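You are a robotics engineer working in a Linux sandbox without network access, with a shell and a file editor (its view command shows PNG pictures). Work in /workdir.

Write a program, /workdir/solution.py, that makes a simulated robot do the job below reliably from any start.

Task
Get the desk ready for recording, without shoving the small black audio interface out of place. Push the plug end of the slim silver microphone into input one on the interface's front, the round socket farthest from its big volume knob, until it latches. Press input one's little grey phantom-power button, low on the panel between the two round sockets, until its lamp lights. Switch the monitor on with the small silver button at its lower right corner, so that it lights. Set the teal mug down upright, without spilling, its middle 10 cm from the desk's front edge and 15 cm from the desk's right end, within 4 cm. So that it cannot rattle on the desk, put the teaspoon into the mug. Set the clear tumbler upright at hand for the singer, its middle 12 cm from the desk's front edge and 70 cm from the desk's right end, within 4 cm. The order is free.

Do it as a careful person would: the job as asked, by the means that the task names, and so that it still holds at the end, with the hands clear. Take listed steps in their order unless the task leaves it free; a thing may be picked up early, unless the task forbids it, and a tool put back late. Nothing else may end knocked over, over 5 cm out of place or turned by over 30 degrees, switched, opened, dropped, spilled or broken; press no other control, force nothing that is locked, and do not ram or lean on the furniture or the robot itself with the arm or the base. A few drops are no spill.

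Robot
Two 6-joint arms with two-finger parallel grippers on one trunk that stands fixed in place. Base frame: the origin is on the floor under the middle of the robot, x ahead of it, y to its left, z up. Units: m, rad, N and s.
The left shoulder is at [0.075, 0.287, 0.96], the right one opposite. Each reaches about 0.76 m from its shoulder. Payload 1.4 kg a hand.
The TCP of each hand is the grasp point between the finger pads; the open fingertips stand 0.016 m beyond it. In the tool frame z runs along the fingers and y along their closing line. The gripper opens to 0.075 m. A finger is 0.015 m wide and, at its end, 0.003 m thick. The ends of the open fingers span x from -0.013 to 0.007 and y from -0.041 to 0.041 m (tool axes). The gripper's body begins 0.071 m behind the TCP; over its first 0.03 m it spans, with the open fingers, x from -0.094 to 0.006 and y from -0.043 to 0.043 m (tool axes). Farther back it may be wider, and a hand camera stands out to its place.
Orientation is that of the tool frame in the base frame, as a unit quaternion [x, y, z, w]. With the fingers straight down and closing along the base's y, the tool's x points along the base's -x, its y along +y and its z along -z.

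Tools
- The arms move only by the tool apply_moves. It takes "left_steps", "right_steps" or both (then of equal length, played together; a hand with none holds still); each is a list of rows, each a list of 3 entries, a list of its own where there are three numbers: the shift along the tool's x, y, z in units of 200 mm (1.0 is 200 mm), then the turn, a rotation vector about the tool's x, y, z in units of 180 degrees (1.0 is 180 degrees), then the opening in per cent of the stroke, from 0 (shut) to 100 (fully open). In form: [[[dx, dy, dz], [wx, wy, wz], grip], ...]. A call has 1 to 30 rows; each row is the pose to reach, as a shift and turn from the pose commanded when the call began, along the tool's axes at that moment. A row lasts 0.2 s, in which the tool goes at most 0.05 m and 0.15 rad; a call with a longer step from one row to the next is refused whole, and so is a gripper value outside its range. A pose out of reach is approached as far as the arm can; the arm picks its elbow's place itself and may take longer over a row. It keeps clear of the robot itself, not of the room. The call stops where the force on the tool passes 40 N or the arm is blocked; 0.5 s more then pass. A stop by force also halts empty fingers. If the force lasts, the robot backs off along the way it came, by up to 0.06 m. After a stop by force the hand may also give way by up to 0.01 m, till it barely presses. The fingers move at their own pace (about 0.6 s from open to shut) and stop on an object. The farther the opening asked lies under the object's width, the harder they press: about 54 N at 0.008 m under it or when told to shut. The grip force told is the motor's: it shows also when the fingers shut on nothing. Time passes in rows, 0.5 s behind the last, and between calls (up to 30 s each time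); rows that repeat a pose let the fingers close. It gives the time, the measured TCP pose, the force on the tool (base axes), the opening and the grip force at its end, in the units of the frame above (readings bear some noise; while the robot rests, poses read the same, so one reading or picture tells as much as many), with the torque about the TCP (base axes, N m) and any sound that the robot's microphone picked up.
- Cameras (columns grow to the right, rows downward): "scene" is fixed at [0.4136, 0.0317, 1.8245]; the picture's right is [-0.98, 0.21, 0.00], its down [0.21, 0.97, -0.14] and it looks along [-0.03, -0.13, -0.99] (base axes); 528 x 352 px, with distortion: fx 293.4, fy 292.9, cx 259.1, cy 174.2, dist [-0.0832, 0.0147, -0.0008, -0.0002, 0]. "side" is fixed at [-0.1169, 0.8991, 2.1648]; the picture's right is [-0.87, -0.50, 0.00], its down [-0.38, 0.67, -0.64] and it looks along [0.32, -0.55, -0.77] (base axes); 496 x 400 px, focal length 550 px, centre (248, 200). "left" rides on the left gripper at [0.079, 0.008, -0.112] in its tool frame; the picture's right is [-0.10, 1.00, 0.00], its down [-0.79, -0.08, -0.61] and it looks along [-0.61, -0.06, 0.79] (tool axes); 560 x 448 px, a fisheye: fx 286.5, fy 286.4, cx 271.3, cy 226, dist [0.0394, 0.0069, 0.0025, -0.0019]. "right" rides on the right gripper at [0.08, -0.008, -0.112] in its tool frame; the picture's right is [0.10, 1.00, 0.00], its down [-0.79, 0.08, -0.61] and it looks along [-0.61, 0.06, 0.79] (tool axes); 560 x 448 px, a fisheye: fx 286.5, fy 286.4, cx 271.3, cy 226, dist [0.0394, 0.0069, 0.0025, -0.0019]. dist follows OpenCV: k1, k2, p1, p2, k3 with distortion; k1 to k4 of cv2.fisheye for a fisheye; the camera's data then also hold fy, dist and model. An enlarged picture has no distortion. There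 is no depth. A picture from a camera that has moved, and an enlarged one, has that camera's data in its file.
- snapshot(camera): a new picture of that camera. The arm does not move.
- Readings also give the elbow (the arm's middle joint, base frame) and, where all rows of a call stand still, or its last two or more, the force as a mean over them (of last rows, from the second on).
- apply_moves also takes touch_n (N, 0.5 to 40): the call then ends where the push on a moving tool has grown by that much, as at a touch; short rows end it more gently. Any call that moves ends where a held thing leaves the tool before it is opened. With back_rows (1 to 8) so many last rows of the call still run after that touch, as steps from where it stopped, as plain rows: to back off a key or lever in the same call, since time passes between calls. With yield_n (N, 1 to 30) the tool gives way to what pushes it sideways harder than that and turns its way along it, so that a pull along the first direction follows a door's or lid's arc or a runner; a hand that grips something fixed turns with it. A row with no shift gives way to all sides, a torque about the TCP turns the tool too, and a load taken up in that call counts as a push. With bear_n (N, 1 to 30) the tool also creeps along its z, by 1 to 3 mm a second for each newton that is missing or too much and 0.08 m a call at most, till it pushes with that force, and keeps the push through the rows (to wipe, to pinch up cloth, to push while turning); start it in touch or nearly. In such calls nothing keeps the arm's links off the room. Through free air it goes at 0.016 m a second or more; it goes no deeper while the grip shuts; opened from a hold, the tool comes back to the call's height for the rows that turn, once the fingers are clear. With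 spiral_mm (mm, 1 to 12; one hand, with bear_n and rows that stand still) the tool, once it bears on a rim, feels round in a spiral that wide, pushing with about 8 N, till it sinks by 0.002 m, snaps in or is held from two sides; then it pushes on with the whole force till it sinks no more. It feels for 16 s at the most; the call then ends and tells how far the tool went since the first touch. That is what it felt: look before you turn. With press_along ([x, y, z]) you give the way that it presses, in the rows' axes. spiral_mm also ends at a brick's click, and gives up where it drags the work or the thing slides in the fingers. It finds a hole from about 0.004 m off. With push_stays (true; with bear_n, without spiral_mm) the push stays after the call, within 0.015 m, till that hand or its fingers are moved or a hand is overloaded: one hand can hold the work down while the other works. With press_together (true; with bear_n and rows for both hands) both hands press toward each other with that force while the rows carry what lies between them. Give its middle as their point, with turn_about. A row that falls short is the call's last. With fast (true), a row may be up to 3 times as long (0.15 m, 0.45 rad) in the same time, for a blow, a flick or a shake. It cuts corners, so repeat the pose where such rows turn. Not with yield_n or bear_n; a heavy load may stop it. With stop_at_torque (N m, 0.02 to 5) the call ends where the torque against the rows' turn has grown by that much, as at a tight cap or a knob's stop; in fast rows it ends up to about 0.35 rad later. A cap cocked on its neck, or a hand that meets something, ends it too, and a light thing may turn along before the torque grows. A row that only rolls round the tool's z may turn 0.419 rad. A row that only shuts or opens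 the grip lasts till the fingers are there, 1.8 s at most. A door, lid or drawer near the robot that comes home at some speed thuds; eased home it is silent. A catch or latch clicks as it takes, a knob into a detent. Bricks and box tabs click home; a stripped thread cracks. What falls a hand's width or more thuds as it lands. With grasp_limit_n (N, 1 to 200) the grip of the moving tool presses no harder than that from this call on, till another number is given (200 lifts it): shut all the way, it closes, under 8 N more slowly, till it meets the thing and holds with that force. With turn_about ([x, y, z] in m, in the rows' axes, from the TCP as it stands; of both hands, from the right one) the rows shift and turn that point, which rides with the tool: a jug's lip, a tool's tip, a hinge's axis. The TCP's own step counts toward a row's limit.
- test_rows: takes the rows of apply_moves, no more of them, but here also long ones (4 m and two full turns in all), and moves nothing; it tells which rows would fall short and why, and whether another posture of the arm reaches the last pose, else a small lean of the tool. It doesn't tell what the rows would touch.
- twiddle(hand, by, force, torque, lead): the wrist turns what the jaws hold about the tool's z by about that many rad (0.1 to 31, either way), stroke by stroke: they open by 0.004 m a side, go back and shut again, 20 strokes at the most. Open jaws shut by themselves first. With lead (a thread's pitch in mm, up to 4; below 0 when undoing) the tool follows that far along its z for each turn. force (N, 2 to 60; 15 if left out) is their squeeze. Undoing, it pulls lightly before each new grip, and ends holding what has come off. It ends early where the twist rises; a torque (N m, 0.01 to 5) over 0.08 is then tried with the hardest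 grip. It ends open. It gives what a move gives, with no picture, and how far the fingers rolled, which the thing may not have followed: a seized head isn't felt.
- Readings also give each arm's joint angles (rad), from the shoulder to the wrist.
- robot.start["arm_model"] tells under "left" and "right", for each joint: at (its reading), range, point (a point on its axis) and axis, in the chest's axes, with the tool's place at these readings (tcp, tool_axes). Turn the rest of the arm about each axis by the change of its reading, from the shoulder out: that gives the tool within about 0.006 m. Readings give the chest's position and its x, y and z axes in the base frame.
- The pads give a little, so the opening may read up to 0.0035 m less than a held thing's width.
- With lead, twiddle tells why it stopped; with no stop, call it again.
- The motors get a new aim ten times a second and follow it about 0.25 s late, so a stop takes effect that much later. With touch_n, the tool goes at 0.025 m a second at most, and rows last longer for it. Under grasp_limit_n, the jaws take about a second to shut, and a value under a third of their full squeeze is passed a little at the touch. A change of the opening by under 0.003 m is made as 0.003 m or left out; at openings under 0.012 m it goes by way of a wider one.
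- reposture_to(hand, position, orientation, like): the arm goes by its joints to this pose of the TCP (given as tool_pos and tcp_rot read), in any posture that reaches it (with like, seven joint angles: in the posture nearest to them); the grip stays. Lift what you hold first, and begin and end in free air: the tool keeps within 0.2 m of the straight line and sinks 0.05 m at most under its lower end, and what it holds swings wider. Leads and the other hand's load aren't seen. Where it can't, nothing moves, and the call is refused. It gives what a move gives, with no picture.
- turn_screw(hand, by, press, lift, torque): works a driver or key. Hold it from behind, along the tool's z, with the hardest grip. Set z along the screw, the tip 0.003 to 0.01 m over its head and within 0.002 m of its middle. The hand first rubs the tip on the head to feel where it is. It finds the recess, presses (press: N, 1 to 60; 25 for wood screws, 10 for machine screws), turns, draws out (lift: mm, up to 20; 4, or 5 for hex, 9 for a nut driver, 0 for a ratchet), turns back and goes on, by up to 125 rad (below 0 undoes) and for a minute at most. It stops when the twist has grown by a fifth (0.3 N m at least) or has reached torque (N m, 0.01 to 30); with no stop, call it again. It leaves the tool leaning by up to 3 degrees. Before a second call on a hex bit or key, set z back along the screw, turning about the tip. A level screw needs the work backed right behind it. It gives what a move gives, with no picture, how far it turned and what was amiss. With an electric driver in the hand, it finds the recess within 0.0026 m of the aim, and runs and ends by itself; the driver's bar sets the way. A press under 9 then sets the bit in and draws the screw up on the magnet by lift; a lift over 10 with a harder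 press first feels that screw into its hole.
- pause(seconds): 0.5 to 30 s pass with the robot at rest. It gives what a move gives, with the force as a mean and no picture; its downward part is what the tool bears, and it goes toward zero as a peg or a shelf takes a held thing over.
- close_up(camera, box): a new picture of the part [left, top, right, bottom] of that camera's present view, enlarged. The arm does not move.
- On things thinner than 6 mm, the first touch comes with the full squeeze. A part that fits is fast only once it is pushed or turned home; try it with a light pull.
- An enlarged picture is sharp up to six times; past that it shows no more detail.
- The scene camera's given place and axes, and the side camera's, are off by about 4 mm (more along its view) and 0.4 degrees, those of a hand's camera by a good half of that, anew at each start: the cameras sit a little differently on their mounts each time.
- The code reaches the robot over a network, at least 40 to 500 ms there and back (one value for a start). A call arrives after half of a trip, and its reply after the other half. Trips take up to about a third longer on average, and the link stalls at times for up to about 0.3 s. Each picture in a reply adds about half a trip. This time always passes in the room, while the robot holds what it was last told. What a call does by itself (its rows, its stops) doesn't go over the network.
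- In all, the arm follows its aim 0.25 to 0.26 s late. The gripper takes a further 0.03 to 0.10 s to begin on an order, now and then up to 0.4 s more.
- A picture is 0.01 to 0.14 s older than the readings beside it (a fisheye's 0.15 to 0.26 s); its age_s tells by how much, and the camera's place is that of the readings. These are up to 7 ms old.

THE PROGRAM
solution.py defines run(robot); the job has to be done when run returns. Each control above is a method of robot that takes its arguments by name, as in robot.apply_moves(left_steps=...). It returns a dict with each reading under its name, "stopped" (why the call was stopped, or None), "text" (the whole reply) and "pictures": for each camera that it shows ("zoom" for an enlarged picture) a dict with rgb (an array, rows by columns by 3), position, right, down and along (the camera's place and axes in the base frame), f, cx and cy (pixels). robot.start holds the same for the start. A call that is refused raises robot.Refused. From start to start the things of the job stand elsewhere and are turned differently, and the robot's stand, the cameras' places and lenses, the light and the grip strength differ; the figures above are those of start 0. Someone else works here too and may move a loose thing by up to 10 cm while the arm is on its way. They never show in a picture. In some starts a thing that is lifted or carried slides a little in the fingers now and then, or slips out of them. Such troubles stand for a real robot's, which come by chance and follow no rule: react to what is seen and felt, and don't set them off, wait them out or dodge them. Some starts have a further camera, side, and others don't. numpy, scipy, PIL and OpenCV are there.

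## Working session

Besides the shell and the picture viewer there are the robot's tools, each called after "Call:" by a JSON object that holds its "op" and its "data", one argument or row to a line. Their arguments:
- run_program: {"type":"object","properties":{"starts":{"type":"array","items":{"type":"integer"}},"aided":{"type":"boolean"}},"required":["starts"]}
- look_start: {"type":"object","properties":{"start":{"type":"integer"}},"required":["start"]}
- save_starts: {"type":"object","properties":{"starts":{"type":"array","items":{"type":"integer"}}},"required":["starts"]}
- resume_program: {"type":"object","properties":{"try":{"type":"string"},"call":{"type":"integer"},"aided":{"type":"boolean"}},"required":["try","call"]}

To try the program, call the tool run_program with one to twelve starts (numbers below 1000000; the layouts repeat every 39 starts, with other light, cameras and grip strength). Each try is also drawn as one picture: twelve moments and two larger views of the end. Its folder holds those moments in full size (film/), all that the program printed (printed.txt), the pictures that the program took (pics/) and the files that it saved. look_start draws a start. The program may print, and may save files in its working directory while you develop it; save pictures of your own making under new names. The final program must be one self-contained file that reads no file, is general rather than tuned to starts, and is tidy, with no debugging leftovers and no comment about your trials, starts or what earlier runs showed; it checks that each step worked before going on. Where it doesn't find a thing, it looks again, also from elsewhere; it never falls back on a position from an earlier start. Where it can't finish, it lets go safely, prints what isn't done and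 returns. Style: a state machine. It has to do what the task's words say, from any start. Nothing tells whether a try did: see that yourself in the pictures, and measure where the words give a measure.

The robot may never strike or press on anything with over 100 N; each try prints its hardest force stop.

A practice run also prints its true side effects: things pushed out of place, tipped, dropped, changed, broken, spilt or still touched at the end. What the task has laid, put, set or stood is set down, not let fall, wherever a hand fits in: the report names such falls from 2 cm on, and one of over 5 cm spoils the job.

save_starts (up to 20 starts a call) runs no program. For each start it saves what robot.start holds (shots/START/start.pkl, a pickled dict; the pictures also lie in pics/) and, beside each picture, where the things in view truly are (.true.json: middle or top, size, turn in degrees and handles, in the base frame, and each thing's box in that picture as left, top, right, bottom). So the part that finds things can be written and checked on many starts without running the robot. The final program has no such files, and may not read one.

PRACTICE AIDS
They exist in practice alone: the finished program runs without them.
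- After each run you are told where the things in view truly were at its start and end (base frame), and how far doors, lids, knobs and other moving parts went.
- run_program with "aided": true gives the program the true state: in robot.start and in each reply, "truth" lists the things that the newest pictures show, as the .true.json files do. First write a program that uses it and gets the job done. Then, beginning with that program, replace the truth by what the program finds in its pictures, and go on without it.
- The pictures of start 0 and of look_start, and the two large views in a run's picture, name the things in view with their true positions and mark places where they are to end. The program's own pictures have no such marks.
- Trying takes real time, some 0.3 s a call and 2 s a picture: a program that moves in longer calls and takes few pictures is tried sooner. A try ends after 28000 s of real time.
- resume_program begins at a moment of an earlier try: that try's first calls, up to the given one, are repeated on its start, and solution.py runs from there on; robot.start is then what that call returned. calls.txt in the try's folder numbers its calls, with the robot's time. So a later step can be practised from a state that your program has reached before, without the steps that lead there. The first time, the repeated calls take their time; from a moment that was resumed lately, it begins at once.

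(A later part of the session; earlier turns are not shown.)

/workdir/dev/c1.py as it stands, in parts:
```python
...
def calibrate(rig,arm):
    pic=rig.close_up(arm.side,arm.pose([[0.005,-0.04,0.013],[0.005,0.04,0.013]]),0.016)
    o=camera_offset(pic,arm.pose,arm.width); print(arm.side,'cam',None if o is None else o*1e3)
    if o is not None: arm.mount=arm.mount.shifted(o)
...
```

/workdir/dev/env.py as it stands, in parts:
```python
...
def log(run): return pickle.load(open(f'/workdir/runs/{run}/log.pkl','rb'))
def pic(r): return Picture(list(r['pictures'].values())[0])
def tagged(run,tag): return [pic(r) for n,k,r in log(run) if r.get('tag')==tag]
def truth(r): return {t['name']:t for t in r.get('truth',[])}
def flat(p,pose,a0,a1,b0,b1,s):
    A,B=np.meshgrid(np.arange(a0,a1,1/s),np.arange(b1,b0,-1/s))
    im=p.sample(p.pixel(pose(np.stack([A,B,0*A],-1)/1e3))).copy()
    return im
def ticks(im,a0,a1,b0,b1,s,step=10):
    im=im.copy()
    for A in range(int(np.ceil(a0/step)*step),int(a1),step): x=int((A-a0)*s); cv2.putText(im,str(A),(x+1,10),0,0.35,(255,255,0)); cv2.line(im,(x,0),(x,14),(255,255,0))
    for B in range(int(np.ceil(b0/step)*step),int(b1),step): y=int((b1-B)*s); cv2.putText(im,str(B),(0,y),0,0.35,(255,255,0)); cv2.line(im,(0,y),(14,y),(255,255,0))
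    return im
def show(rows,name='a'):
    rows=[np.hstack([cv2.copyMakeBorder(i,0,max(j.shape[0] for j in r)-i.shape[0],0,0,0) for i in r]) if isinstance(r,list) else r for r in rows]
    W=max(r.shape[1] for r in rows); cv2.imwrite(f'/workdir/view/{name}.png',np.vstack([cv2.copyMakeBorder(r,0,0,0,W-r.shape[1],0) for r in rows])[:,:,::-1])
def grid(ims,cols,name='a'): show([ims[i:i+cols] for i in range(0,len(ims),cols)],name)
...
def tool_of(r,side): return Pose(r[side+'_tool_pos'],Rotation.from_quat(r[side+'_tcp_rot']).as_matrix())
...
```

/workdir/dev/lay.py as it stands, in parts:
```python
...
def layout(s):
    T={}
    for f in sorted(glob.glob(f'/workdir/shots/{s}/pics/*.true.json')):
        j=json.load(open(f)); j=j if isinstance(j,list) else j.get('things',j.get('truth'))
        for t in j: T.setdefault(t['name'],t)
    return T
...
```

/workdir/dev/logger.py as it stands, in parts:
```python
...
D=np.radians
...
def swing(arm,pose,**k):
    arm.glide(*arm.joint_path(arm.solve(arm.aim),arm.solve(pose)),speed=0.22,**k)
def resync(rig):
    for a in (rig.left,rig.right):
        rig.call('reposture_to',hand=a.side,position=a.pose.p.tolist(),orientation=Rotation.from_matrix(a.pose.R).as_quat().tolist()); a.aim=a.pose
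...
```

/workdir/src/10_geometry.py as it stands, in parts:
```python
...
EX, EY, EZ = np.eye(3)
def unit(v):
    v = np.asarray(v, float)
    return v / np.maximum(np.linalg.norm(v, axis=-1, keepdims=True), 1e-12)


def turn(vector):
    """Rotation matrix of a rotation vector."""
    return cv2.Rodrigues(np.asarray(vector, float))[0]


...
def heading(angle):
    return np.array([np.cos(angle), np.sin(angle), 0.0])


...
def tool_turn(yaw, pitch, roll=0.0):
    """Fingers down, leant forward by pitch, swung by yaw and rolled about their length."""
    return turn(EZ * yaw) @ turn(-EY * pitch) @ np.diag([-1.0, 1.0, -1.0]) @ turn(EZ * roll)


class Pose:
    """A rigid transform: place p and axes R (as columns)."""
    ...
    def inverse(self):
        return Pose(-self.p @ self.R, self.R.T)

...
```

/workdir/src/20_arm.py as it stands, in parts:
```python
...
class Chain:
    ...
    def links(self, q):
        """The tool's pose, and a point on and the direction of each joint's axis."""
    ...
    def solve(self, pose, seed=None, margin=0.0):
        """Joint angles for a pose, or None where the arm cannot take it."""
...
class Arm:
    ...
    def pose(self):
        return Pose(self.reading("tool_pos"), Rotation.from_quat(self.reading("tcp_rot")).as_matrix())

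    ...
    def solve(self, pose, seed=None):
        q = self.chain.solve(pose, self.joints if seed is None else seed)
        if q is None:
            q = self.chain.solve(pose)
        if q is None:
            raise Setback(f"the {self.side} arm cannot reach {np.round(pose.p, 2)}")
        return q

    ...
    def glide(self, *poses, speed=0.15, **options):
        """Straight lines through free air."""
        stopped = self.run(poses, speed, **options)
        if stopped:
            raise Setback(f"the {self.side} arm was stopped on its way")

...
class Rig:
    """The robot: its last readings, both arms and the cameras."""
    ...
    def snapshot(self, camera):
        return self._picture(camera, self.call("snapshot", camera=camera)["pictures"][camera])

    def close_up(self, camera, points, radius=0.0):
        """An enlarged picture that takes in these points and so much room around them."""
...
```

```bash
cd /workdir && cat dev/env.py dev/lay.py tools/mk.sh tools/tags.py tools/mont.py; ls shots/0 shots/0/pics; cat shots/0/pics/000_scene.true.json | head -c 3500
```

```text
import pickle,glob,json,sys,time
for _f in sorted(glob.glob('/workdir/src/*.py')): exec(compile(open(_f).read(),_f,'exec'))
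np.set_printoptions(precision=4, suppress=True, linewidth=200); D=np.radians
def log(run): return pickle.load(open(f'/workdir/runs/{run}/log.pkl','rb'))
def pic(r): return Picture(list(r['pictures'].values())[0])
def tagged(run,tag): return [pic(r) for n,k,r in log(run) if r.get('tag')==tag]
def truth(r): return {t['name']:t for t in r.get('truth',[])}
def flat(p,pose,a0,a1,b0,b1,s):
    A,B=np.meshgrid(np.arange(a0,a1,1/s),np.arange(b1,b0,-1/s))
    im=p.sample(p.pixel(pose(np.stack([A,B,0*A],-1)/1e3))).copy()
    return im
def ticks(im,a0,a1,b0,b1,s,step=10):
    im=im.copy()
    for A in range(int(np.ceil(a0/step)*step),int(a1),step): x=int((A-a0)*s); cv2.putText(im,str(A),(x+1,10),0,0.35,(255,255,0)); cv2.line(im,(x,0),(x,14),(255,255,0))
    for B in range(int(np.ceil(b0/step)*step),int(b1),step): y=int((b1-B)*s); cv2.putText(im,str(B),(0,y),0,0.35,(255,255,0)); cv2.line(im,(0,y),(14,y),(255,255,0))
    return im
def show(rows,name='a'):
    rows=[np.hstack([cv2.copyMakeBorder(i,0,max(j.shape[0] for j in r)-i.shape[0],0,0,0) for i in r]) if isinstance(r,list) else r for r in rows]
    W=max(r.shape[1] for r in rows); cv2.imwrite(f'/workdir/view/{name}.png',np.vstack([cv2.copyMakeBorder(r,0,0,0,W-r.shape[1],0) for r in rows])[:,:,::-1])
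def grid(ims,cols,name='a'): show([ims[i:i+cols] for i in range(0,len(ims),cols)],name)
def true_panel(T):
    g=T['audio interface']; a=heading(np.radians(g['yaw'])); R=turn(a*np.radians(g['tilt']-90))@np.c_[a,EZ,np.cross(a,EZ)]
    return Pose(np.array(g['centre'])-R@[0.0895,0.0005,-0.0645],R)
def true_bezel(T):
    o=np.array(T['desk front']['top'])-[0.385,0.25,0.728]
    return Pose(o+[0.722,0.135,0.868],turn(-EZ*0.195)@np.c_[-EY,EZ,-EX])
def overlay(p,pose,edges_of,im=None,k=1):
    im=(p.rgb.copy() if k==1 else cv2.resize(p.rgb,None,fx=k,fy=k,interpolation=cv2.INTER_CUBIC)) if im is None else im
    for line,_,_ in edges_of(pose.inverse()(p.pose.p)):
        for q in p.pixel(pose(line)):
            if np.all(np.abs(q)<5000): cv2.circle(im,tuple(np.round(((q+0.5)*k-0.5)).astype(int)),1,(0,255,0),-1)
    return im
def tool_of(r,side): return Pose(r[side+'_tool_pos'],Rotation.from_quat(r[side+'_tcp_rot']).as_matrix())
def withtool(run,side):
    last=None
    for i,(n,k,r) in enumerate(log(run)):
        if 'left_tool_pos' in r: last=r
        if n in('snapshot','close_up') and k['camera']==side: yield i,r.get('tag'),pic(r),tool_of(last,side),last[side+'_gripper_width']
def true_mic(T):
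    return Pose(np.array(T['condenser microphone']['centre'])+[0.08,0,0],np.c_[EZ,EY,-EX])
exec(open('dev/env.py').read())
def layout(s):
    T={}
    for f in sorted(glob.glob(f'/workdir/shots/{s}/pics/*.true.json')):
        j=json.load(open(f)); j=j if isinstance(j,list) else j.get('things',j.get('truth'))
        for t in j: T.setdefault(t['name'],t)
    return T
if __name__=='__main__':
  im=np.full((560,1100,3),255,np.uint8); P=lambda p:(int(560-p[1]*1000),int(760-p[0]*1000))
  cv2.line(im,P((0.255,-0.42)),P((0.255,0.56)),(0,0,0)); cv2.line(im,P((0.255,-0.42)),P((0.76,-0.42)),(0,0,0))
  for s in range(39):
    T=layout(s); o=np.array(T['desk front']['top'])-[0.385,0.25,0.728]; C=lambda n:np.array(T[n]['centre'])-o if n in T else None
    m,t,sp,b,mic=[C(n) for n in('mug','tumbler','teaspoon','audio interface','condenser microphone')]
    if m is not None: cv2.circle(im,P(m),39,(0,150,150)); h=heading(D(T['mug']['yaw'])); cv2.line(im,P(m+0.039*h),P(m+0.076*h),(0,150,150)); cv2.putText(im,str(s),P(m),0,0.35,(0,100,100))
    if t is not None: cv2.circle(im,P(t),39,(0,0,255)); cv2.putText(im,str(s),P(t),0,0.35,(0,0,200))
    if sp is not None: h=heading(D(T['teaspoon']['yaw'])); cv2.line(im,P(sp-0.07*h),P(sp+0.07*h),(200,0,0)); cv2.circle(im,P(sp+0.055*h),5,(200,0,0)); cv2.putText(im,str(s),P(sp-0.07*h),0,0.35,(200,0,0))
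    if b is not None: h=heading(D(T['audio interface']['yaw'])); g=np.cross(EZ,h); cv2.polylines(im,[np.array([P(b+0.1065*i*h+0.0645*j*g) for i,j in((1,1),(1,-1),(-1,-1),(-1,1))])],True,(0,0,0))
    if mic is not None: cv2.line(im,P(mic-0.08*EX),P(mic+0.08*EX),(100,100,100),3)
    print(s,o[:2].round(2),T['audio interface']['yaw'],None if b is None else b[:2].round(3),end=' | ')
  for g in((0.355,-0.27),(0.375,0.28)): cv2.circle(im,P(g),39,(0,200,0),2)
  show([im])
#!/bin/bash
# mk.sh dev/eN.py : builds an exploration solution.py
cd /workdir; cat src/[1-4]*.py dev/logger.py dev/c1.py "$@" > solution.py; python3 -m py_compile solution.py
import sys,pickle,cv2,numpy as np
# tags.py cols size runs(comma) tags...
cols,size=int(sys.argv[1]),int(sys.argv[2]); ims=[]
for run in sys.argv[3].split(','):
    for i,(n,k,r) in enumerate(pickle.load(open(f'/workdir/runs/{run}/log.pkl','rb'))):
        if r.get('pictures') and (r.get('tag') in sys.argv[4:] or str(i) in sys.argv[4:]):
            im=list(r['pictures'].values())[0]['rgb'][:,:,::-1]; s=size/max(im.shape[:2]); im=cv2.resize(im,None,fx=s,fy=s,interpolation=cv2.INTER_AREA if s<1 else cv2.INTER_CUBIC)
            cv2.putText(im,f"{run} #{i} {r.get('tag','')}",(3,12),0,0.4,(0,255,255),1); ims.append(im)
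H=max(i.shape[0] for i in ims);W=max(i.shape[1] for i in ims)
while len(ims)%cols: ims.append(np.zeros((H,W,3),np.uint8))
ims=[cv2.copyMakeBorder(i,0,H-i.shape[0],0,W-i.shape[1],0) for i in ims]
cv2.imwrite('/workdir/view/a.png',np.vstack([np.hstack(ims[i:i+cols]) for i in range(0,len(ims),cols)]))
import sys,cv2,numpy as np,os
# mont.py out cols size files...
out,cols,size=sys.argv[1],int(sys.argv[2]),int(sys.argv[3]); ims=[]
for f in sys.argv[4:]:
    im=cv2.imread(f); s=size/max(im.shape[:2]); im=cv2.resize(im,None,fx=s,fy=s,interpolation=cv2.INTER_AREA if s<1 else cv2.INTER_CUBIC)
    cv2.putText(im,f.split('/')[1][:14]+' '+os.path.basename(f)[:-4] if f.count('/')>1 else f,(3,12),0,0.4,(0,255,255),1); ims.append(im)
H=max(i.shape[0] for i in ims);W=max(i.shape[1] for i in ims)
while len(ims)%cols: ims.append(np.zeros((H,W,3),np.uint8))
ims=[cv2.copyMakeBorder(i,0,H-i.shape[0],0,W-i.shape[1],0) for i in ims]
cv2.imwrite(out,np.vstack([np.hstack(ims[i:i+cols]) for i in range(0,len(ims),cols)]))
shots/0:
pics
start.pkl

shots/0/pics:
000_left.json
000_left.png
000_left.true.json
000_right.json
000_right.png
000_right.true.json
000_scene.json
000_scene.png
000_scene.true.json
000_side.json
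000_side.png
000_side.true.json
{"time_s": 0.0, "things": [{"name": "audio interface", "centre": [0.555, -0.057, 0.761], "size": [0.213, 0.043, 0.129], "yaw": -84.0, "tilt": 81, "foot_top_z": [0.728, 0.795], "box": [189, 166, 242, 234]}, {"name": "mug", "centre": [0.394, -0.339, 0.775], "size": [0.116, 0.078, 0.095], "yaw": 103.0, "tilt": 0, "foot_top_z": [0.728, 0.823], "handles": [[0.382, -0.286, 0.783]], "box": [229, 97, 251, 129]}, {"name": "desk front", "top": [0.385, 0.25, 0.728], "size": [1.22, 0.22], "yaw": -90.0}, {"name": "teaspoon", "centre": [0.336, -0.147, 0.735], "size": [0.14, 0.029, 0.014], "yaw": 14.0, "tilt": 0, "foot_top_z": [0.728, 0.742], "handles": [[0.317, -0.152, 0.735]], "box": [252, 155, 285, 173]}, {"name": "tumbler", "centre": [0.449, 0.307, 0.774], "size": [0.08, 0.078, 0.092], "yaw": -91.0, "tilt": 0, "foot_top_z": [0.728, 0.82], "box": [255, 282, 279, 311]}, {"name": "condenser microphone", "centre": [0.332, 0.2, 0.738], "size": [0.02, 0.021, 0.16], "yaw": -90.0, "tilt": 90, "foot_top_z": [0.726, 0.75], "box": [269, 252, 300, 262]}, {"name": "input one gain knob", "centre": [0.48, 0.003, 0.78], "handles": [[0.479, 0.003, 0.78]], "moves": "turns", "axis": [0.98, 0.1, -0.16], "pivot": [0.486, 0.004, 0.779], "now": 0.0, "shut_open": [0.0, 270.0]}, {"name": "input two gain knob", "centre": [0.484, -0.04, 0.781], "handles": [[0.483, -0.04, 0.781]], "moves": "turns", "axis": [0.98, 0.1, -0.16], "pivot": [0.491, -0.039, 0.78], "now": 0.0, "shut_open": [0.0, 270.0]}, {"name": "monitor mix knob", "centre": [0.487, -0.059, 0.78], "handles": [[0.486, -0.059, 0.78]], "moves": "turns", "axis": [0.98, 0.1, -0.16], "pivot": [0.493, -0.058, 0.779], "now": 135.0, "shut_open": [0.0, 270.0]}, {"name": "main volume knob", "centre": [0.492, -0.129, 0.776], "handles":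 [[0.491, -0.13, 0.776]], "moves": "turns", "axis": [0.98, 0.1, -0.16], "pivot": [0.499, -0.129, 0.775], "now": 45.0, "shut_open": [0.0, 270.0], "box": [225, 171, 231, 180]}, {"name": "memory card", "centre": [0.546, 0.182, 0.729], "size": [0.024, 0.002, 0.032], "yaw": -78.0, "tilt": 90, "foot_top_z": [0.728, 0.73], "box": [228, 259, 237, 268]}, {"name": "headphone volume knob", "centre": [0.497, -0.158, 0.783], "handles": [[0.496, -0.158, 0.783]], "moves": "turns", "axis": [0.98, 0.1, -0.16], "pivot": [0.503, -0.157, 0.782], "now": 0.0, "shut_open": [0.0, 270.0]}, {"name": "headphone plug", "centre": [0.502, -0.158, 0.755], "size": [0.01, 0.03, 0.046], "yaw": -84.0, "tilt": 78, "foot_top_z": [0.736, 0.774]}]}
```

```bash
cd /workdir && python3 dev/lay.py | cut -c1-3000; cp view/a.png view/lay.png; python3 tools/tags.py 3 420 007_start0 scene scene_mug scene_spoon scene_tum scene_mic scene_box
```

```text
0 [0. 0.] -84.0 [ 0.555 -0.057] | 1 [ 0.   -0.05] -79.0 [ 0.559 -0.061] | 2 [ 0.05 -0.05] -84.0 [ 0.555 -0.057] | 3 [0. 0.] -84.0 [ 0.555 -0.057] | 4 [0. 0.] -84.0 [ 0.555 -0.057] | 5 [0. 0.] -79.0 [ 0.559 -0.061] | 6 [0.05 0.  ] -84.0 [ 0.555 -0.057] | 7 [0. 0.] -79.0 [ 0.559 -0.061] | 8 [ 0.   -0.05] -84.0 [ 0.555 -0.057] | 9 [-0.05  0.  ] -84.0 [ 0.555 -0.057] | 10 [-0.05  0.05] -84.0 [ 0.555 -0.057] | 11 [0.1 0. ] -84.0 [ 0.555 -0.057] | 12 [ 0.05 -0.05] -84.0 [ 0.555 -0.057] | 13 [0. 0.] -84.0 [ 0.555 -0.057] | 14 [-0.05  0.05] -84.0 [ 0.555 -0.057] | 15 [0.05 0.  ] -84.0 [ 0.555 -0.057] | 16 [ 0.   -0.05] -84.0 [ 0.555 -0.057] | 17 [ 0.05 -0.05] -84.0 [ 0.555 -0.057] | 18 [0.05 0.05] -84.0 [ 0.555 -0.057] | 19 [0.1 0. ] -84.0 [ 0.555 -0.057] | 20 [-0.05  0.  ] -79.0 [ 0.559 -0.061] | 21 [-0.05  0.  ] -84.0 [ 0.555 -0.057] | 22 [0.05 0.05] -84.0 [ 0.555 -0.057] |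 23 [0.05 0.  ] -84.0 [ 0.555 -0.057] | 24 [0.05 0.  ] -84.0 [ 0.555 -0.057] | 25 [ 0.05 -0.05] -84.0 [ 0.555 -0.057] | 26 [ 0.05 -0.05] -84.0 [ 0.555 -0.057] | 27 [0. 0.] -84.0 [ 0.555 -0.057] | 28 [0.05 0.  ] -79.0 [ 0.559 -0.061] | 29 [ 0.   -0.05] -79.0 [ 0.559 -0.061] | 30 [0.   0.05] -84.0 [ 0.555 -0.057] | 31 [ 0.   -0.05] -79.0 [ 0.559 -0.061] | 32 [-0.05  0.  ] -84.0 [ 0.555 -0.057] | 33 [0.   0.05] -84.0 [ 0.555 -0.057] | 34 [ 0.05 -0.05] -79.0 [ 0.559 -0.061] | 35 [-0.05  0.  ] -84.0 [ 0.555 -0.057] | 36 [0. 0.] -79.0 [ 0.559 -0.061] | 37 [0.   0.05] -84.0 [ 0.555 -0.057] | 38 [ 0.05 -0.05] -84.0 [ 0.555 -0.057] | 
```

View /workdir/view/lay.png

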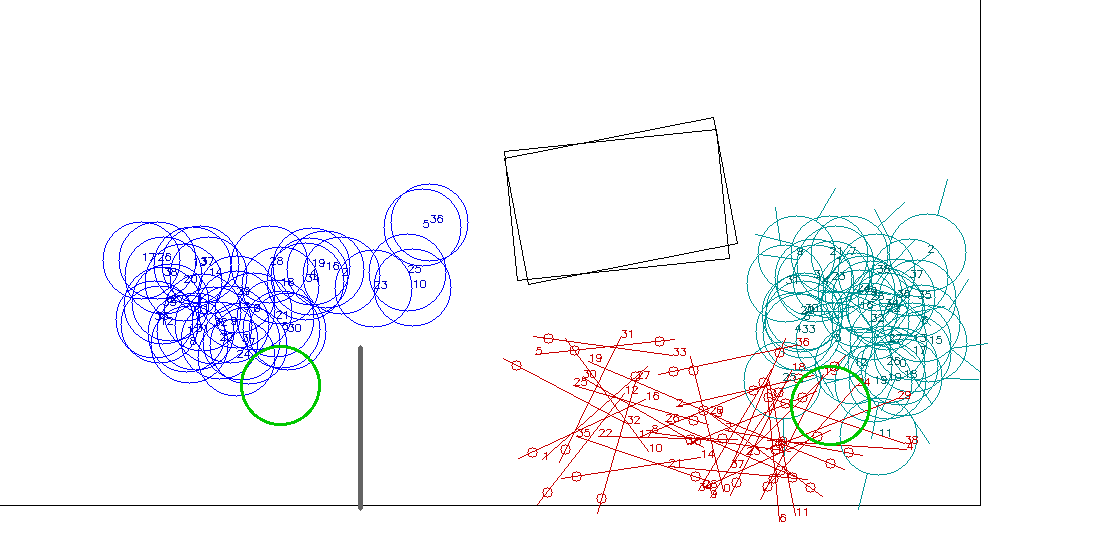

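View /workdir/view/a.png

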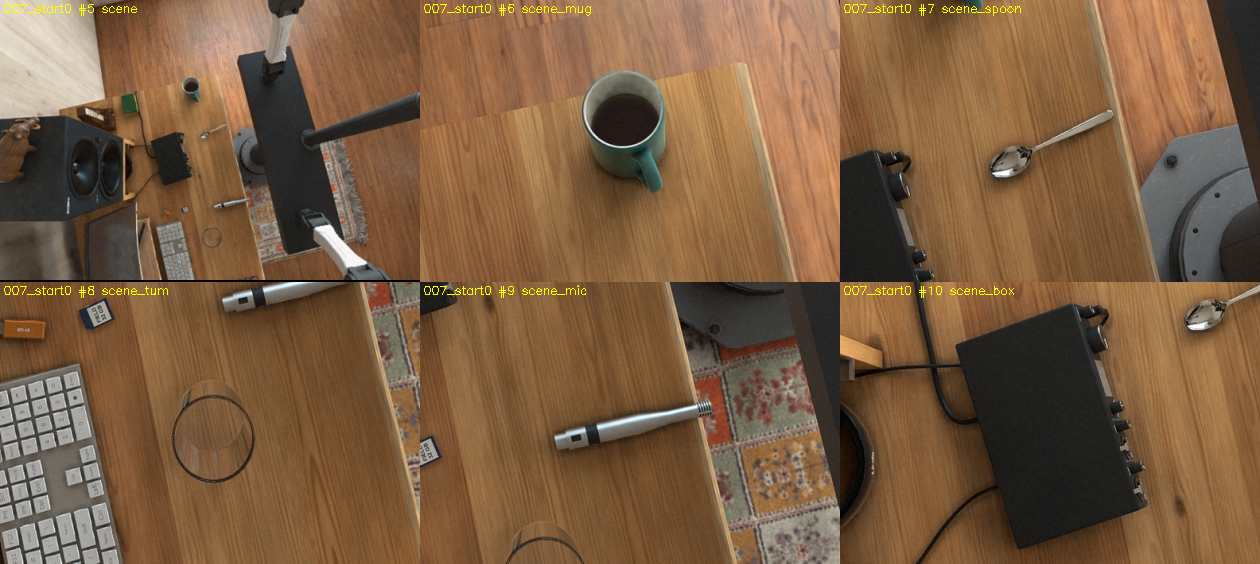

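```bash
cd /workdir && python3 - <<'E'
import json,glob,numpy as np,cv2
ims=[]
for s in range(39):
    j=json.load(open(f'shots/{s}/pics/000_scene.json')); im=cv2.imread(f'shots/{s}/pics/000_scene.png')
    print(s,np.round(j['position'],2).tolist(),round(j['f']),im.shape[1::-1],j.get('model'),end=' | ')
E
python3 tools/tags.py 4 330 007_start0 spoon_wide spoon mug_wide mug tum_wide tum mic_top
```

```text
0 [0.41, 0.03, 1.82] 293 (528, 352) radial | 1 [0.5, 0.01, 1.78] 367 (528, 352) radial | 2 [0.56, -0.42, 1.78] 318 (528, 352) radial | 3 [-0.04, -0.07, 2.1] 446 (528, 352) radial | 4 [0.57, -0.16, 1.76] 344 (528, 352) radial | 5 [0.65, 0.16, 1.75] 362 (528, 352) radial | 6 [0.28, -0.31, 1.76] 351 (528, 352) radial | 7 [0.63, 0.16, 1.75] 311 (528, 352) radial | 8 [0.52, -0.3, 1.71] 357 (528, 352) radial | 9 [0.5, -0.25, 1.71] 337 (528, 352) radial | 10 [0.09, -0.07, 1.8] 381 (528, 352) radial | 11 [0.19, -0.28, 2.06] 446 (528, 352) radial | 12 [0.19, 0.05, 1.82] 403 (528, 352) radial | 13 [0.56, 0.0, 1.82] 325 (528, 352) radial | 14 [-0.09, -0.13, 2.1] 446 (528, 352) radial | 15 [0.55, 0.31, 1.74] 359 (528, 352) radial | 16 [0.48, -0.09, 1.81] 346 (528, 352) radial | 17 [0.6, 0.4, 2.1] 446 (528, 352) radial | 18 [0.24, 0.12, 1.8] 292 (528, 352) radial | 19 [0.31, -0.22, 1.76] 364 (528, 352) radial | 20 [0.64, 0.19, 1.76] 327 (528, 352) radial | 21 [0.54, -0.23, 1.71] 319 (528, 352) radial | 22 [0.6, 0.3, 1.73] 340 (528, 352) radial | 23 [0.55, -0.03, 1.8] 369 (528, 352) radial | 24 [0.66, 0.25, 1.72] 317 (528, 352) radial | 25 [0.5, -0.25, 1.75] 383 (528, 352) radial | 26 [0.71, 0.04, 2.12] 438 (528, 352) radial | 27 [0.71, 0.14, 1.74] 340 (528, 352) radial | 28 [0.29, -0.28, 1.74] 369 (528, 352) radial | 29 [0.55, 0.23, 1.74] 337 (528, 352) radial | 30 [0.05, 0.18, 2.09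] 446 (528, 352) radial | 31 [0.6, 0.07, 1.74] 341 (528, 352) radial | 32 [0.49, -0.02, 1.77] 356 (528, 352) radial | 33 [0.52, 0.37, 1.74] 384 (528, 352) radial | 34 [0.49, 0.27, 1.76] 420 (528, 352) radial | 35 [0.54, 0.14, 1.81] 351 (528, 352) radial | 36 [0.06, -0.12, 1.76] 392 (528, 352) radial | 37 [0.56, 0.28, 1.78] 349 (528, 352) radial | 38 [0.53, -0.3, 1.78] 314 (528, 352) radial | 
```

View /workdir/view/a.png

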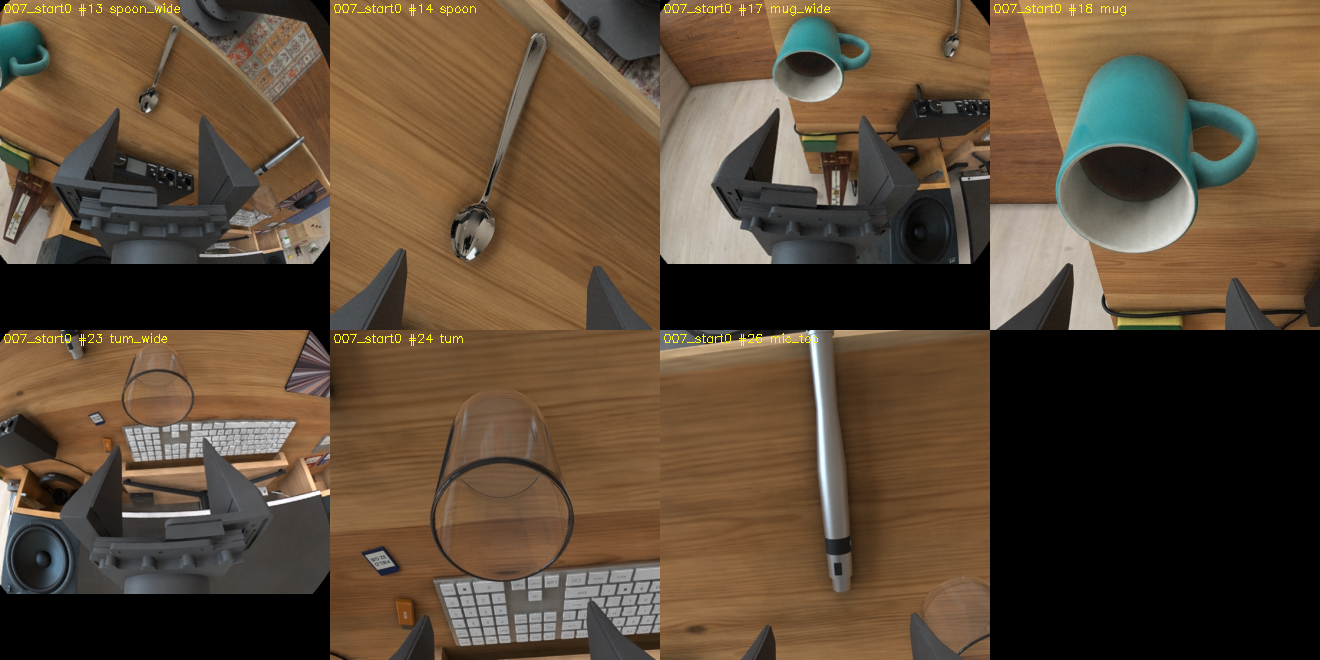

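```bash
cd /workdir && ls runs/023*/ && python3 - <<'E'
exec(open('dev/env.py').read())
for run in ('020_start0','023_start0'):
    seen={}
    for i,(n,k,r) in enumerate(log(run)):
        for t in r.get('truth',[]): seen[t['name']]=(i,t)
    print(run,list(seen))
    for n,(i,t) in seen.items():
        if 'button' in n or 'lamp' in n or 'led' in n.lower(): print('  ',i,t)
print([k for k in log('020_start0')[1][2]])
E
```

```text
calls.txt
film
film.png
log.pkl
pics
printed.txt
solution.py
020_start0 ['audio interface', 'input one phantom power button', 'mug', 'desk front', 'teaspoon', 'tumbler', 'condenser microphone', 'input one release tab', 'input one gain knob', 'input two release tab', 'input two gain knob', 'input two phantom power button', 'monitor mix knob', 'main volume knob', 'memory card', 'headphone volume knob', 'headphone plug', 'usb stick', 'keypad equals key', 'keypad plus key', 'enter key', 'keypad minus key', 'clear key', 'keypad three key', 'keypad six key', 'keypad point key', 'keypad nine key', 'sleep key', 'keypad star key', 'louder key', 'monitor power button', 'quieter key']
   57 {'name': 'input one phantom power button', 'centre': [0.492, 0.029, 0.741], 'handles': [[0.49, 0.029, 0.741]], 'moves': 'slides', 'axis': [1.0, -0.04, 0.0], 'now': -0.0, 'shut_open': [0.0, 0.002]}
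   57 {'name': 'input two phantom power button', 'centre': [0.49, -0.014, 0.742], 'handles': [[0.488, -0.014, 0.742]], 'moves': 'slides', 'axis': [1.0, -0.04, 0.0], 'now': -0.0, 'shut_open': [0.0, 0.002]}
   57 {'name': 'monitor power button', 'centre': [0.721, 0.135, 0.868], 'handles': [[0.72, 0.135, 0.868]], 'moves': 'slides', 'axis': [1.0, 0.0, 0.0], 'now': -0.0, 'shut_open': [0.0, 0.002]}
023_start0 ['audio interface', 'monitor power button', 'mug', 'desk front', 'teaspoon', 'tumbler', 'input one gain knob', 'input two release tab', 'input one release tab', 'input two gain knob', 'condenser microphone', 'input two phantom power button', 'monitor mix knob', 'main volume knob', 'headphone volume knob', 'headphone plug', 'input one phantom power button']
   51 {'name': 'monitor power button', 'centre': [0.721, 0.135, 0.868], 'handles': [[0.72, 0.135, 0.868]], 'moves': 'slides', 'axis': [1.0, 0.0, 0.0], 'now': -0.0, 'shut_open': [0.0, 0.002]}
   51 {'name': 'input two phantom power button', 'centre': [0.489, -0.015, 0.742], 'handles': [[0.488, -0.015, 0.742]], 'moves': 'slides', 'axis': [1.0, -0.03, 0.0], 'now': -0.0, 'shut_open': [0.0, 0.002]}
   51 {'name': 'input one phantom power button', 'centre': [0.491, 0.028, 0.741], 'handles': [[0.489, 0.028, 0.741]], 'moves': 'slides', 'axis': [1.0, -0.03, 0.0], 'now': -0.0, 'shut_open': [0.0, 0.002]}
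['stopped', 'text', '2.51 times; it has an f, cx and cy of its own', 'truth', 'pictures', 'tag']
```

```bash
cd /workdir && cat > dev/s1.py <<'E'
exec(open('dev/lay.py').read().split("if __name__")[0])
rows=[]
for run,s in (('007_start0',0),('007_start11',11)):
    T=layout(s); t=T['teaspoon']; print(t)
    P=Pose(t['centre'],turn(EZ*D(t['yaw'])))
    for tag in ('scene_spoon','spoon'):
        p=tagged(run,tag)[0]
        rows.append(ticks(flat(p,P,-90,90,-26,26,5),-90,90,-26,26,5))
show(rows)
E
python3 dev/s1.py
```

```text
{'name': 'teaspoon', 'centre': [0.336, -0.147, 0.735], 'size': [0.14, 0.029, 0.014], 'yaw': 14.0, 'tilt': 0, 'foot_top_z': [0.728, 0.742], 'handles': [[0.317, -0.152, 0.735]], 'box': [96, 125, 151, 203]}
{'name': 'teaspoon', 'centre': [0.413, -0.222, 0.735], 'size': [0.14, 0.029, 0.014], 'yaw': 11.0, 'tilt': 0, 'foot_top_z': [0.728, 0.742], 'handles': [[0.394, -0.226, 0.735]], 'box': [47, 146, 95, 217]}
```

View /workdir/view/a.png

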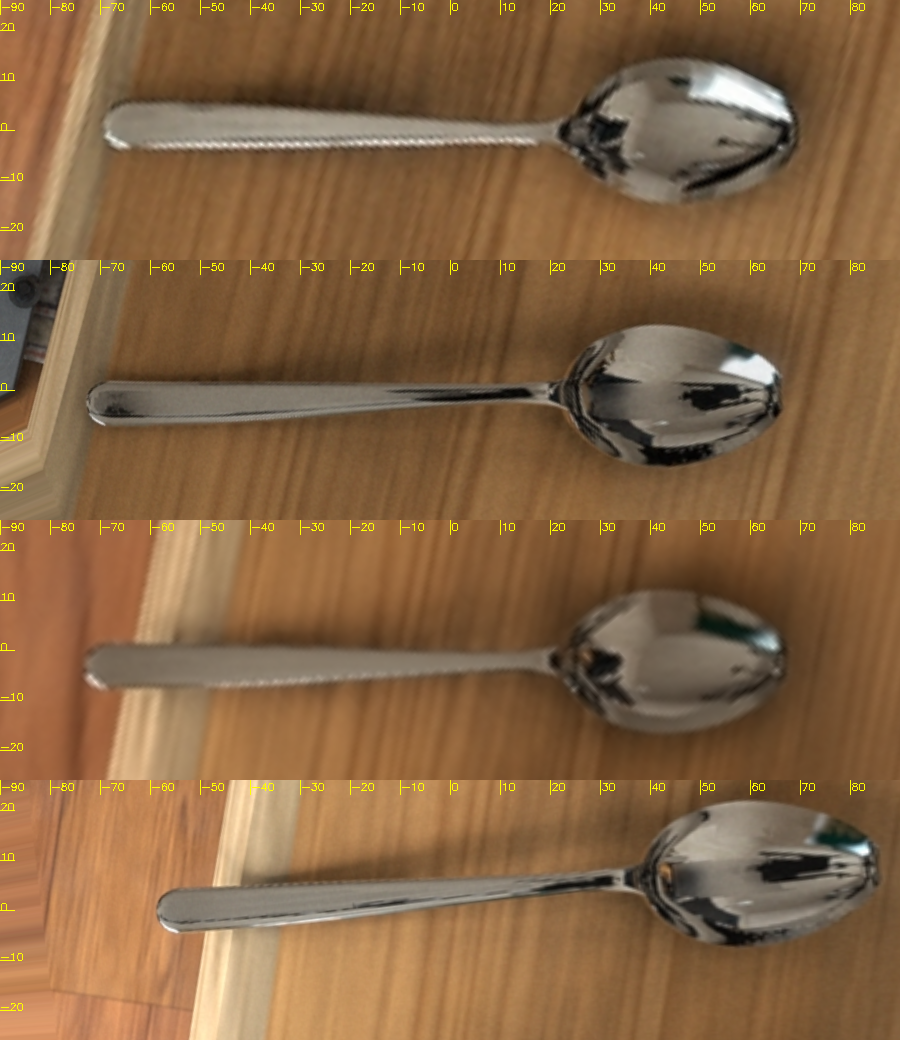

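```bash
cd /workdir && cat > dev/e16.py <<'E'
def main(robot):
    rig=Rig(robot); T=truth(robot.start); L,R=rig.left,rig.right
    def tag(t): robot.log[-1][2]['tag']=t
    resync(rig)
    for a in (L,R): swing(a,Pose([0.0,a.sign*0.62,1.0],tool_turn(a.sign*D(120),0))); calibrate(rig,a); tag('cal')
    for roll in (90,0):
        swing(R,Pose([0.52,-0.1,1.1],tool_turn(D(25),D(90),D(roll)))); R.glide(R.aim,rest=2)
        rig.close_up('scene',R.pose([-0.02,0,-0.12]),0.17); tag('hand')
    sp=T['teaspoon']; c=np.array(sp['centre'])
    swing(L,Pose([0.3,0.1,0.95],tool_turn(D(-70),D(45))))
    swing(R,Pose([0.0,-0.62,1.0],tool_turn(-D(120),0)))
    L.glide(Pose([0.33,-0.06,0.80],tool_turn(D(-76),D(48))),rest=2)
    rig.close_up('left',c,0.08); tag('side'); rig.close_up('left',np.array(T['mug']['centre']),0.085); tag('side')
    L.glide(Pose([0.33,-0.0,0.95],tool_turn(D(-70),D(45))))
    swing(L,Pose([0.33,0.3,0.95],tool_turn(D(0),D(48)))); L.glide(Pose([0.36,0.3,0.82],tool_turn(D(0),D(48))),rest=2)
    rig.close_up('left',np.array(T['tumbler']['centre']),0.075); tag('side')
E
tools/mk.sh dev/e16.py && python3 - <<'E'
exec(open('dev/env.py').read())
st=pickle.load(open('shots/0/start.pkl','rb'))
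class Rb: start=st
rig=Rig(Rb); R=rig.right; c=R.chain
tool,pts,ax=c.links(c.rest); print((tool.inverse()(pts)*1e3).round(0)); print((ax@tool.R).round(2)); print(c.low,c.high)
for z in (0.745,0.81,0.86):
  print('z',z)
  for r in np.arange(0.15,0.66,0.05):
    ok=[p for p in range(-60,95,5) if c.solve(Pose([0.06+r,-0.3,z],tool_turn(0,D(p))),margin=0.03) is not None]
    print(round(r,2),(ok[0],ok[-1]) if ok else None,end='; ')
  print()
t=time.time(); [c.solve(Pose([0.4,-0.3,0.8],tool_turn(0,D(p)))) for p in range(-60,95,5)]; print((time.time()-t)/31)
E
```

```text
[[ 197.  167.   92.]
 [ 180.  155.   51.]
 [ 164.  140. -212.]
 [ -43.   -1. -240.]
 [ -77.  -22. -166.]
 [ -44.    0. -131.]]
[[ 0.   -0.01 -1.  ]
 [-0.56  0.83 -0.01]
 [-0.56  0.83 -0.01]
 [-0.56  0.83 -0.01]
 [ 0.83  0.56 -0.  ]
 [-0.   -0.    1.  ]]
[-2.5831 -1.5359  0.0349 -1.5359  0.0349 -2.0595] [3.0194 2.0595 3.0543 1.5359 3.1067 2.0595]
z 0.745
0.15 (-60, 20); 0.2 (-60, 30); 0.25 (-50, 45); 0.3 (-40, 55); 0.35 (-30, 60); 0.4 (-20, 65); 0.45 (-10, 70); 0.5 (5, 75); 0.55 (15, 80); 0.6 (30, 90); 0.65 (40, 90); 
z 0.81
0.15 (-60, 30); 0.2 (-55, 35); 0.25 (-45, 45); 0.3 (-35, 60); 0.35 (-25, 65); 0.4 (-15, 70); 0.45 (-5, 75); 0.5 (5, 80); 0.55 (20, 85); 0.6 (30, 90); 0.65 (40, 90); 
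z 0.86
0.15 (-60, 45); 0.2 (-45, 45); 0.25 (-35, 55); 0.3 (-25, 60); 0.35 (-20, 75); 0.4 (-10, 75); 0.45 (0, 80); 0.5 (10, 85); 0.55 (20, 90); 0.6 (30, 90); 0.65 (45, 90); 
0.0030336380004882812
```

Call:
{"op": "run_program", "data": {
  "starts": [0],
  "aided": true
}}

```text
start 0: the program ran to its end; ended at 55 s after 22 calls; force stops 0; side effects: none; picture: runs/024_start0/film.png
truly, at the start (base frame, m): audio interface middle [0.555, -0.057, 0.761], turned -84.0 degrees; mug middle [0.394, -0.339, 0.775], turned 103.0 degrees; desk front top [0.385, 0.25, 0.728], turned -90.0 degrees; teaspoon middle [0.336, -0.147, 0.735], turned 14.0 degrees; tumbler middle [0.449, 0.307, 0.774], turned -91.0 degrees; condenser microphone middle [0.332, 0.2, 0.738], turned -90.0 degrees; input one gain knob middle [0.48, 0.003, 0.78], turned to 0.0 degrees (shut 0.0, open 270.0); input two gain knob middle [0.484, -0.04, 0.781], turned to 0.0 degrees (shut 0.0, open 270.0); monitor mix knob middle [0.487, -0.059, 0.78], turned to 135.0 degrees (shut 0.0, open 270.0); main volume knob middle [0.492, -0.129, 0.776], turned to 45.0 degrees (shut 0.0, open 270.0); memory card middle [0.546, 0.182, 0.729], turned -78.0 degrees; headphone volume knob middle [0.497, -0.158, 0.783], turned to 0.0 degrees (shut 0.0, open 270.0); headphone plug middle [0.502, -0.158, 0.755], turned -84.0 degrees
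truly, at the end (base frame, m): audio interface middle [0.555, -0.057, 0.761], turned -84.0 degrees; mug middle [0.394, -0.339, 0.775], turned 103.0 degrees; desk front top [0.385, 0.25, 0.728], turned -90.0 degrees; teaspoon middle [0.336, -0.147, 0.735], turned 14.0 degrees; tumbler middle [0.449, 0.307, 0.774], turned -91.0 degrees; condenser microphone middle [0.332, 0.2, 0.738], turned -90.0 degrees; memory card middle [0.546, 0.182, 0.729], turned -78.0 degrees; keypad zero key middle [0.583, 0.284, 0.736], slid to -0.0 (shut 0.0, open 0.002); enter key middle [0.584, 0.24, 0.736], slid to -0.0 (shut 0.0, open 0.002); right ctrl key middle [0.581, 0.377, 0.736], slid to -0.0 (shut 0.0, open 0.002); menu key middle [0.581, 0.4, 0.736], slid to -0.0 (shut 0.0, open 0.002); keypad equals key middle [0.603, 0.241, 0.738], slid to -0.0 (shut 0.0, open 0.002); altgr key middle [0.581, 0.423, 0.736], slid to -0.0 (shut 0.0, open 0.002); right shift key middle [0.6, 0.386, 0.738], slid to -0.0 (shut 0.0, open 0.002); slash key middle [0.599, 0.414, 0.738], slid to -0.0 (shut 0.0, open 0.002); keypad plus key middle [0.622, 0.241, 0.739], slid to -0.0 (shut 0.0, open 0.002)
truly, parts that move: input one gain knob turns from 0 (shut) to 270 (open) degrees: 0 at the start, 0 to 0 on the way, 0 at the end; input two gain knob turns from 0 (shut) to 270 (open) degrees: 0 at the start, 0 to 0 on the way, 0 at the end; monitor mix knob turns from 0 (shut) to 270 (open) degrees: 135 at the start, 135 to 135 on the way, 135 at the end; main volume knob turns from 0 (shut) to 270 (open) degrees: 45 at the start, 45 to 45 on the way, 45 at the end; headphone volume knob turns from 0 (shut) to 270 (open) degrees: 0 at the start, 0 to 0 on the way, 0 at the end; right speaker power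 switch turns from -11 (shut) to 11 (open) degrees: -11 at the start, -11 to -11 on the way, -11 at the end; metronome weight slides from 0 (shut) to 70 (open) mm: 35 at the start, 35 to 35 on the way, 35 at the end; metronome pendulum turns from 0 (shut) to 32 (open) degrees: 0 at the start, 0 to 0 on the way, 0 at the end
left cam [ 0.2278 -2.3967 -1.6922]
right cam [ 0.9587 -1.8682 -1.8622]
```

```bash
cd /workdir && cat > dev/s2.py <<'E'
exec(open('dev/lay.py').read().split("if __name__")[0])
last=None; ims=[]
for n,k,r in log('024_start0'):
    if 'left_tool_pos' in r: last=r
    if r.get('tag')=='hand':
        t=tool_of(last,'right'); p=pic(r)
        if not ims: P=t@Pose([0,0,0],np.c_[EZ,EX,EY]); ims.append(ticks(flat(p,P,-290,30,-130,130,2),-290,30,-130,130,2,20))
        else: P=t@Pose([-0.02,0,0],np.c_[EZ,EY,-EX]); ims.append(ticks(flat(p,P,-290,30,-130,130,2),-290,30,-130,130,2,20))
show([ims,[cv2.resize(p.rgb,None,fx=0.76,fy=0.76,interpolation=cv2.INTER_AREA) for p in tagged('024_start0','side')]])
E
python3 dev/s2.py
```

```text
(no output)
```

View /workdir/view/a.png

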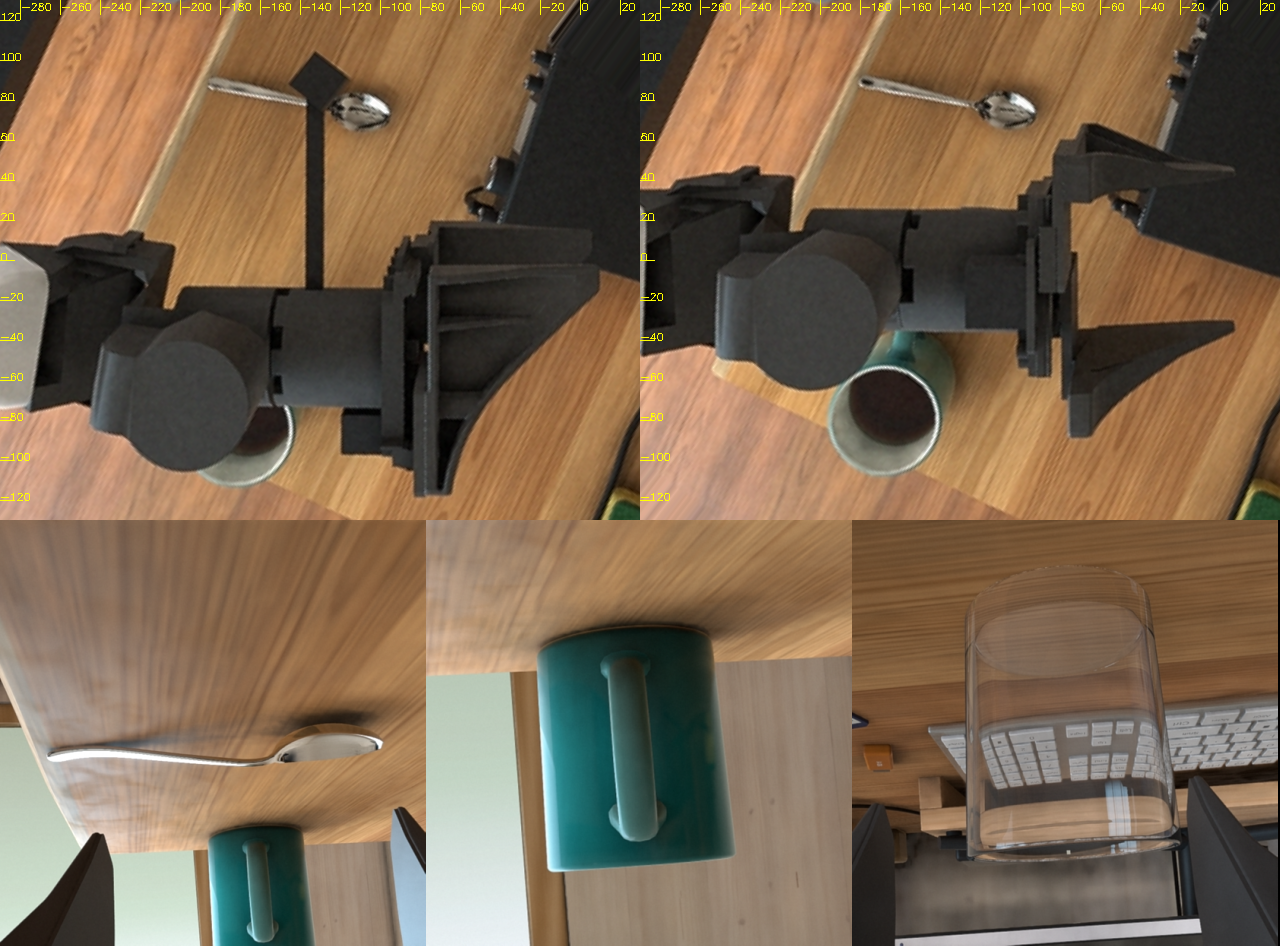

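```bash
cd /workdir && cat > dev/s3.py <<'E'
exec(open('dev/lay.py').read().split("if __name__")[0])
ps=tagged('024_start0','side'); T=layout(0); t=T['teaspoon']; h=heading(D(t['yaw']))
P=Pose(np.array(t['centre'])*[1,1,0]+[0,0,0.728],np.c_[h,EZ,np.cross(h,EZ)]); print(ps[0].pose.p, P.inverse()(ps[0].pose.p))
a=ticks(flat(ps[0],P,-85,85,-12,28,6),-85,85,-12,28,6,5)
ims=[]
for p,n in ((ps[1],'mug'),(ps[2],'tumbler')):
    c=np.array(T[n]['centre'])*[1,1,0]+[0,0,0.728]; h=unit(np.cross(EZ,(p.pose.p-c))); P=Pose(c,np.c_[h,EZ,np.cross(h,EZ)]); print(P.inverse()(p.pose.p))
    ims.append(ticks(flat(p,P,-60,60,-25,110,3),-60,60,-25,110,3))
show([a,ims])
E
python3 dev/s3.py
```

```text
[0.3019 0.0787 0.8166] [ 0.0215  0.0886 -0.2272]
[0.     0.0886 0.4277]
[0.     0.1087 0.2237]
```

View /workdir/view/a.png

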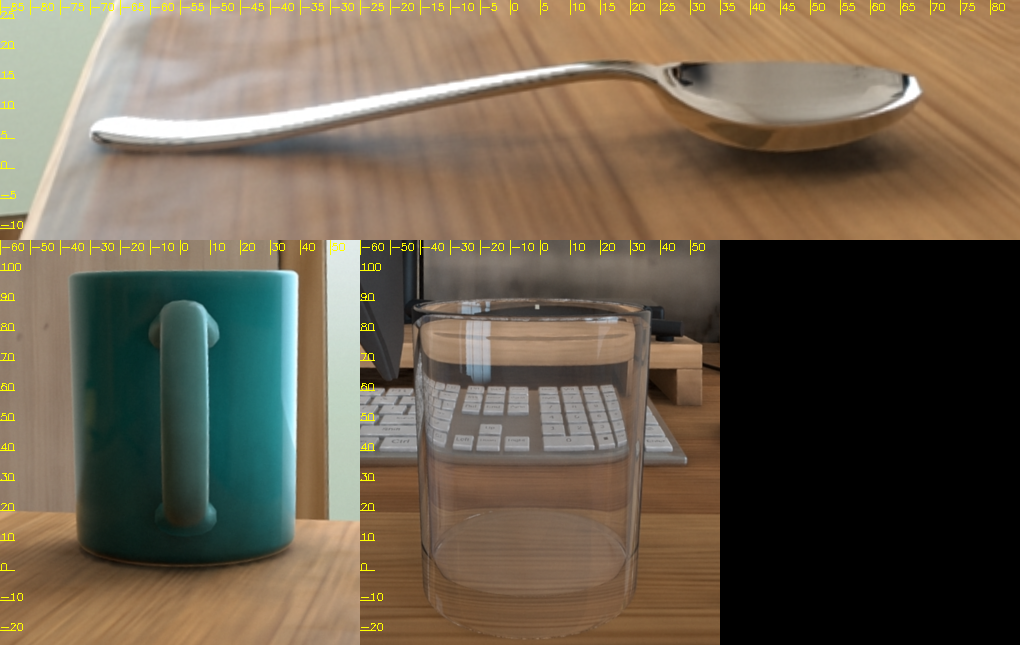

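```bash
cd /workdir
cat > dev/e17.py <<'E'
def main(robot):
    rig=Rig(robot); L,R=rig.left,rig.right
    def tag(t): robot.log[-1][2]['tag']=t
    resync(rig)
    for a in (L,R): swing(a,Pose([0.0,a.sign*0.62,1.0],tool_turn(a.sign*D(120),0))); calibrate(rig,a); tag('cal')
    rig.snapshot('scene'); tag('scene')
    for y in (-0.34,0.0,0.34):
        rig.close_up('scene',[[x,y+d,z] for x in (0.17,0.70) for d in (-0.23,0.23) for z in (0.728,0.82)]); tag('tile')
E
tools/mk.sh dev/e17.py; python3 - <<'E'
exec(open('dev/lay.py').read().split("if __name__")[0])
ims=[]
for run,s in (('007_start0',0),('007_start11',11)):
    T=layout(s)
    for n,tags,h in (('mug',('scene_mug','mug'),0.823),('tumbler',('scene_tum','tum'),0.82)):
        for tag in tags:
            p=tagged(run,tag)[0]; P=Pose(np.r_[T[n]['centre'][:2],h],np.eye(3)); ims.append(ticks(flat(p,P,-62,62,-62,62,2.5),-62,62,-62,62,2.5,20))
grid(ims,4)
E
```

```text
(no output)
```

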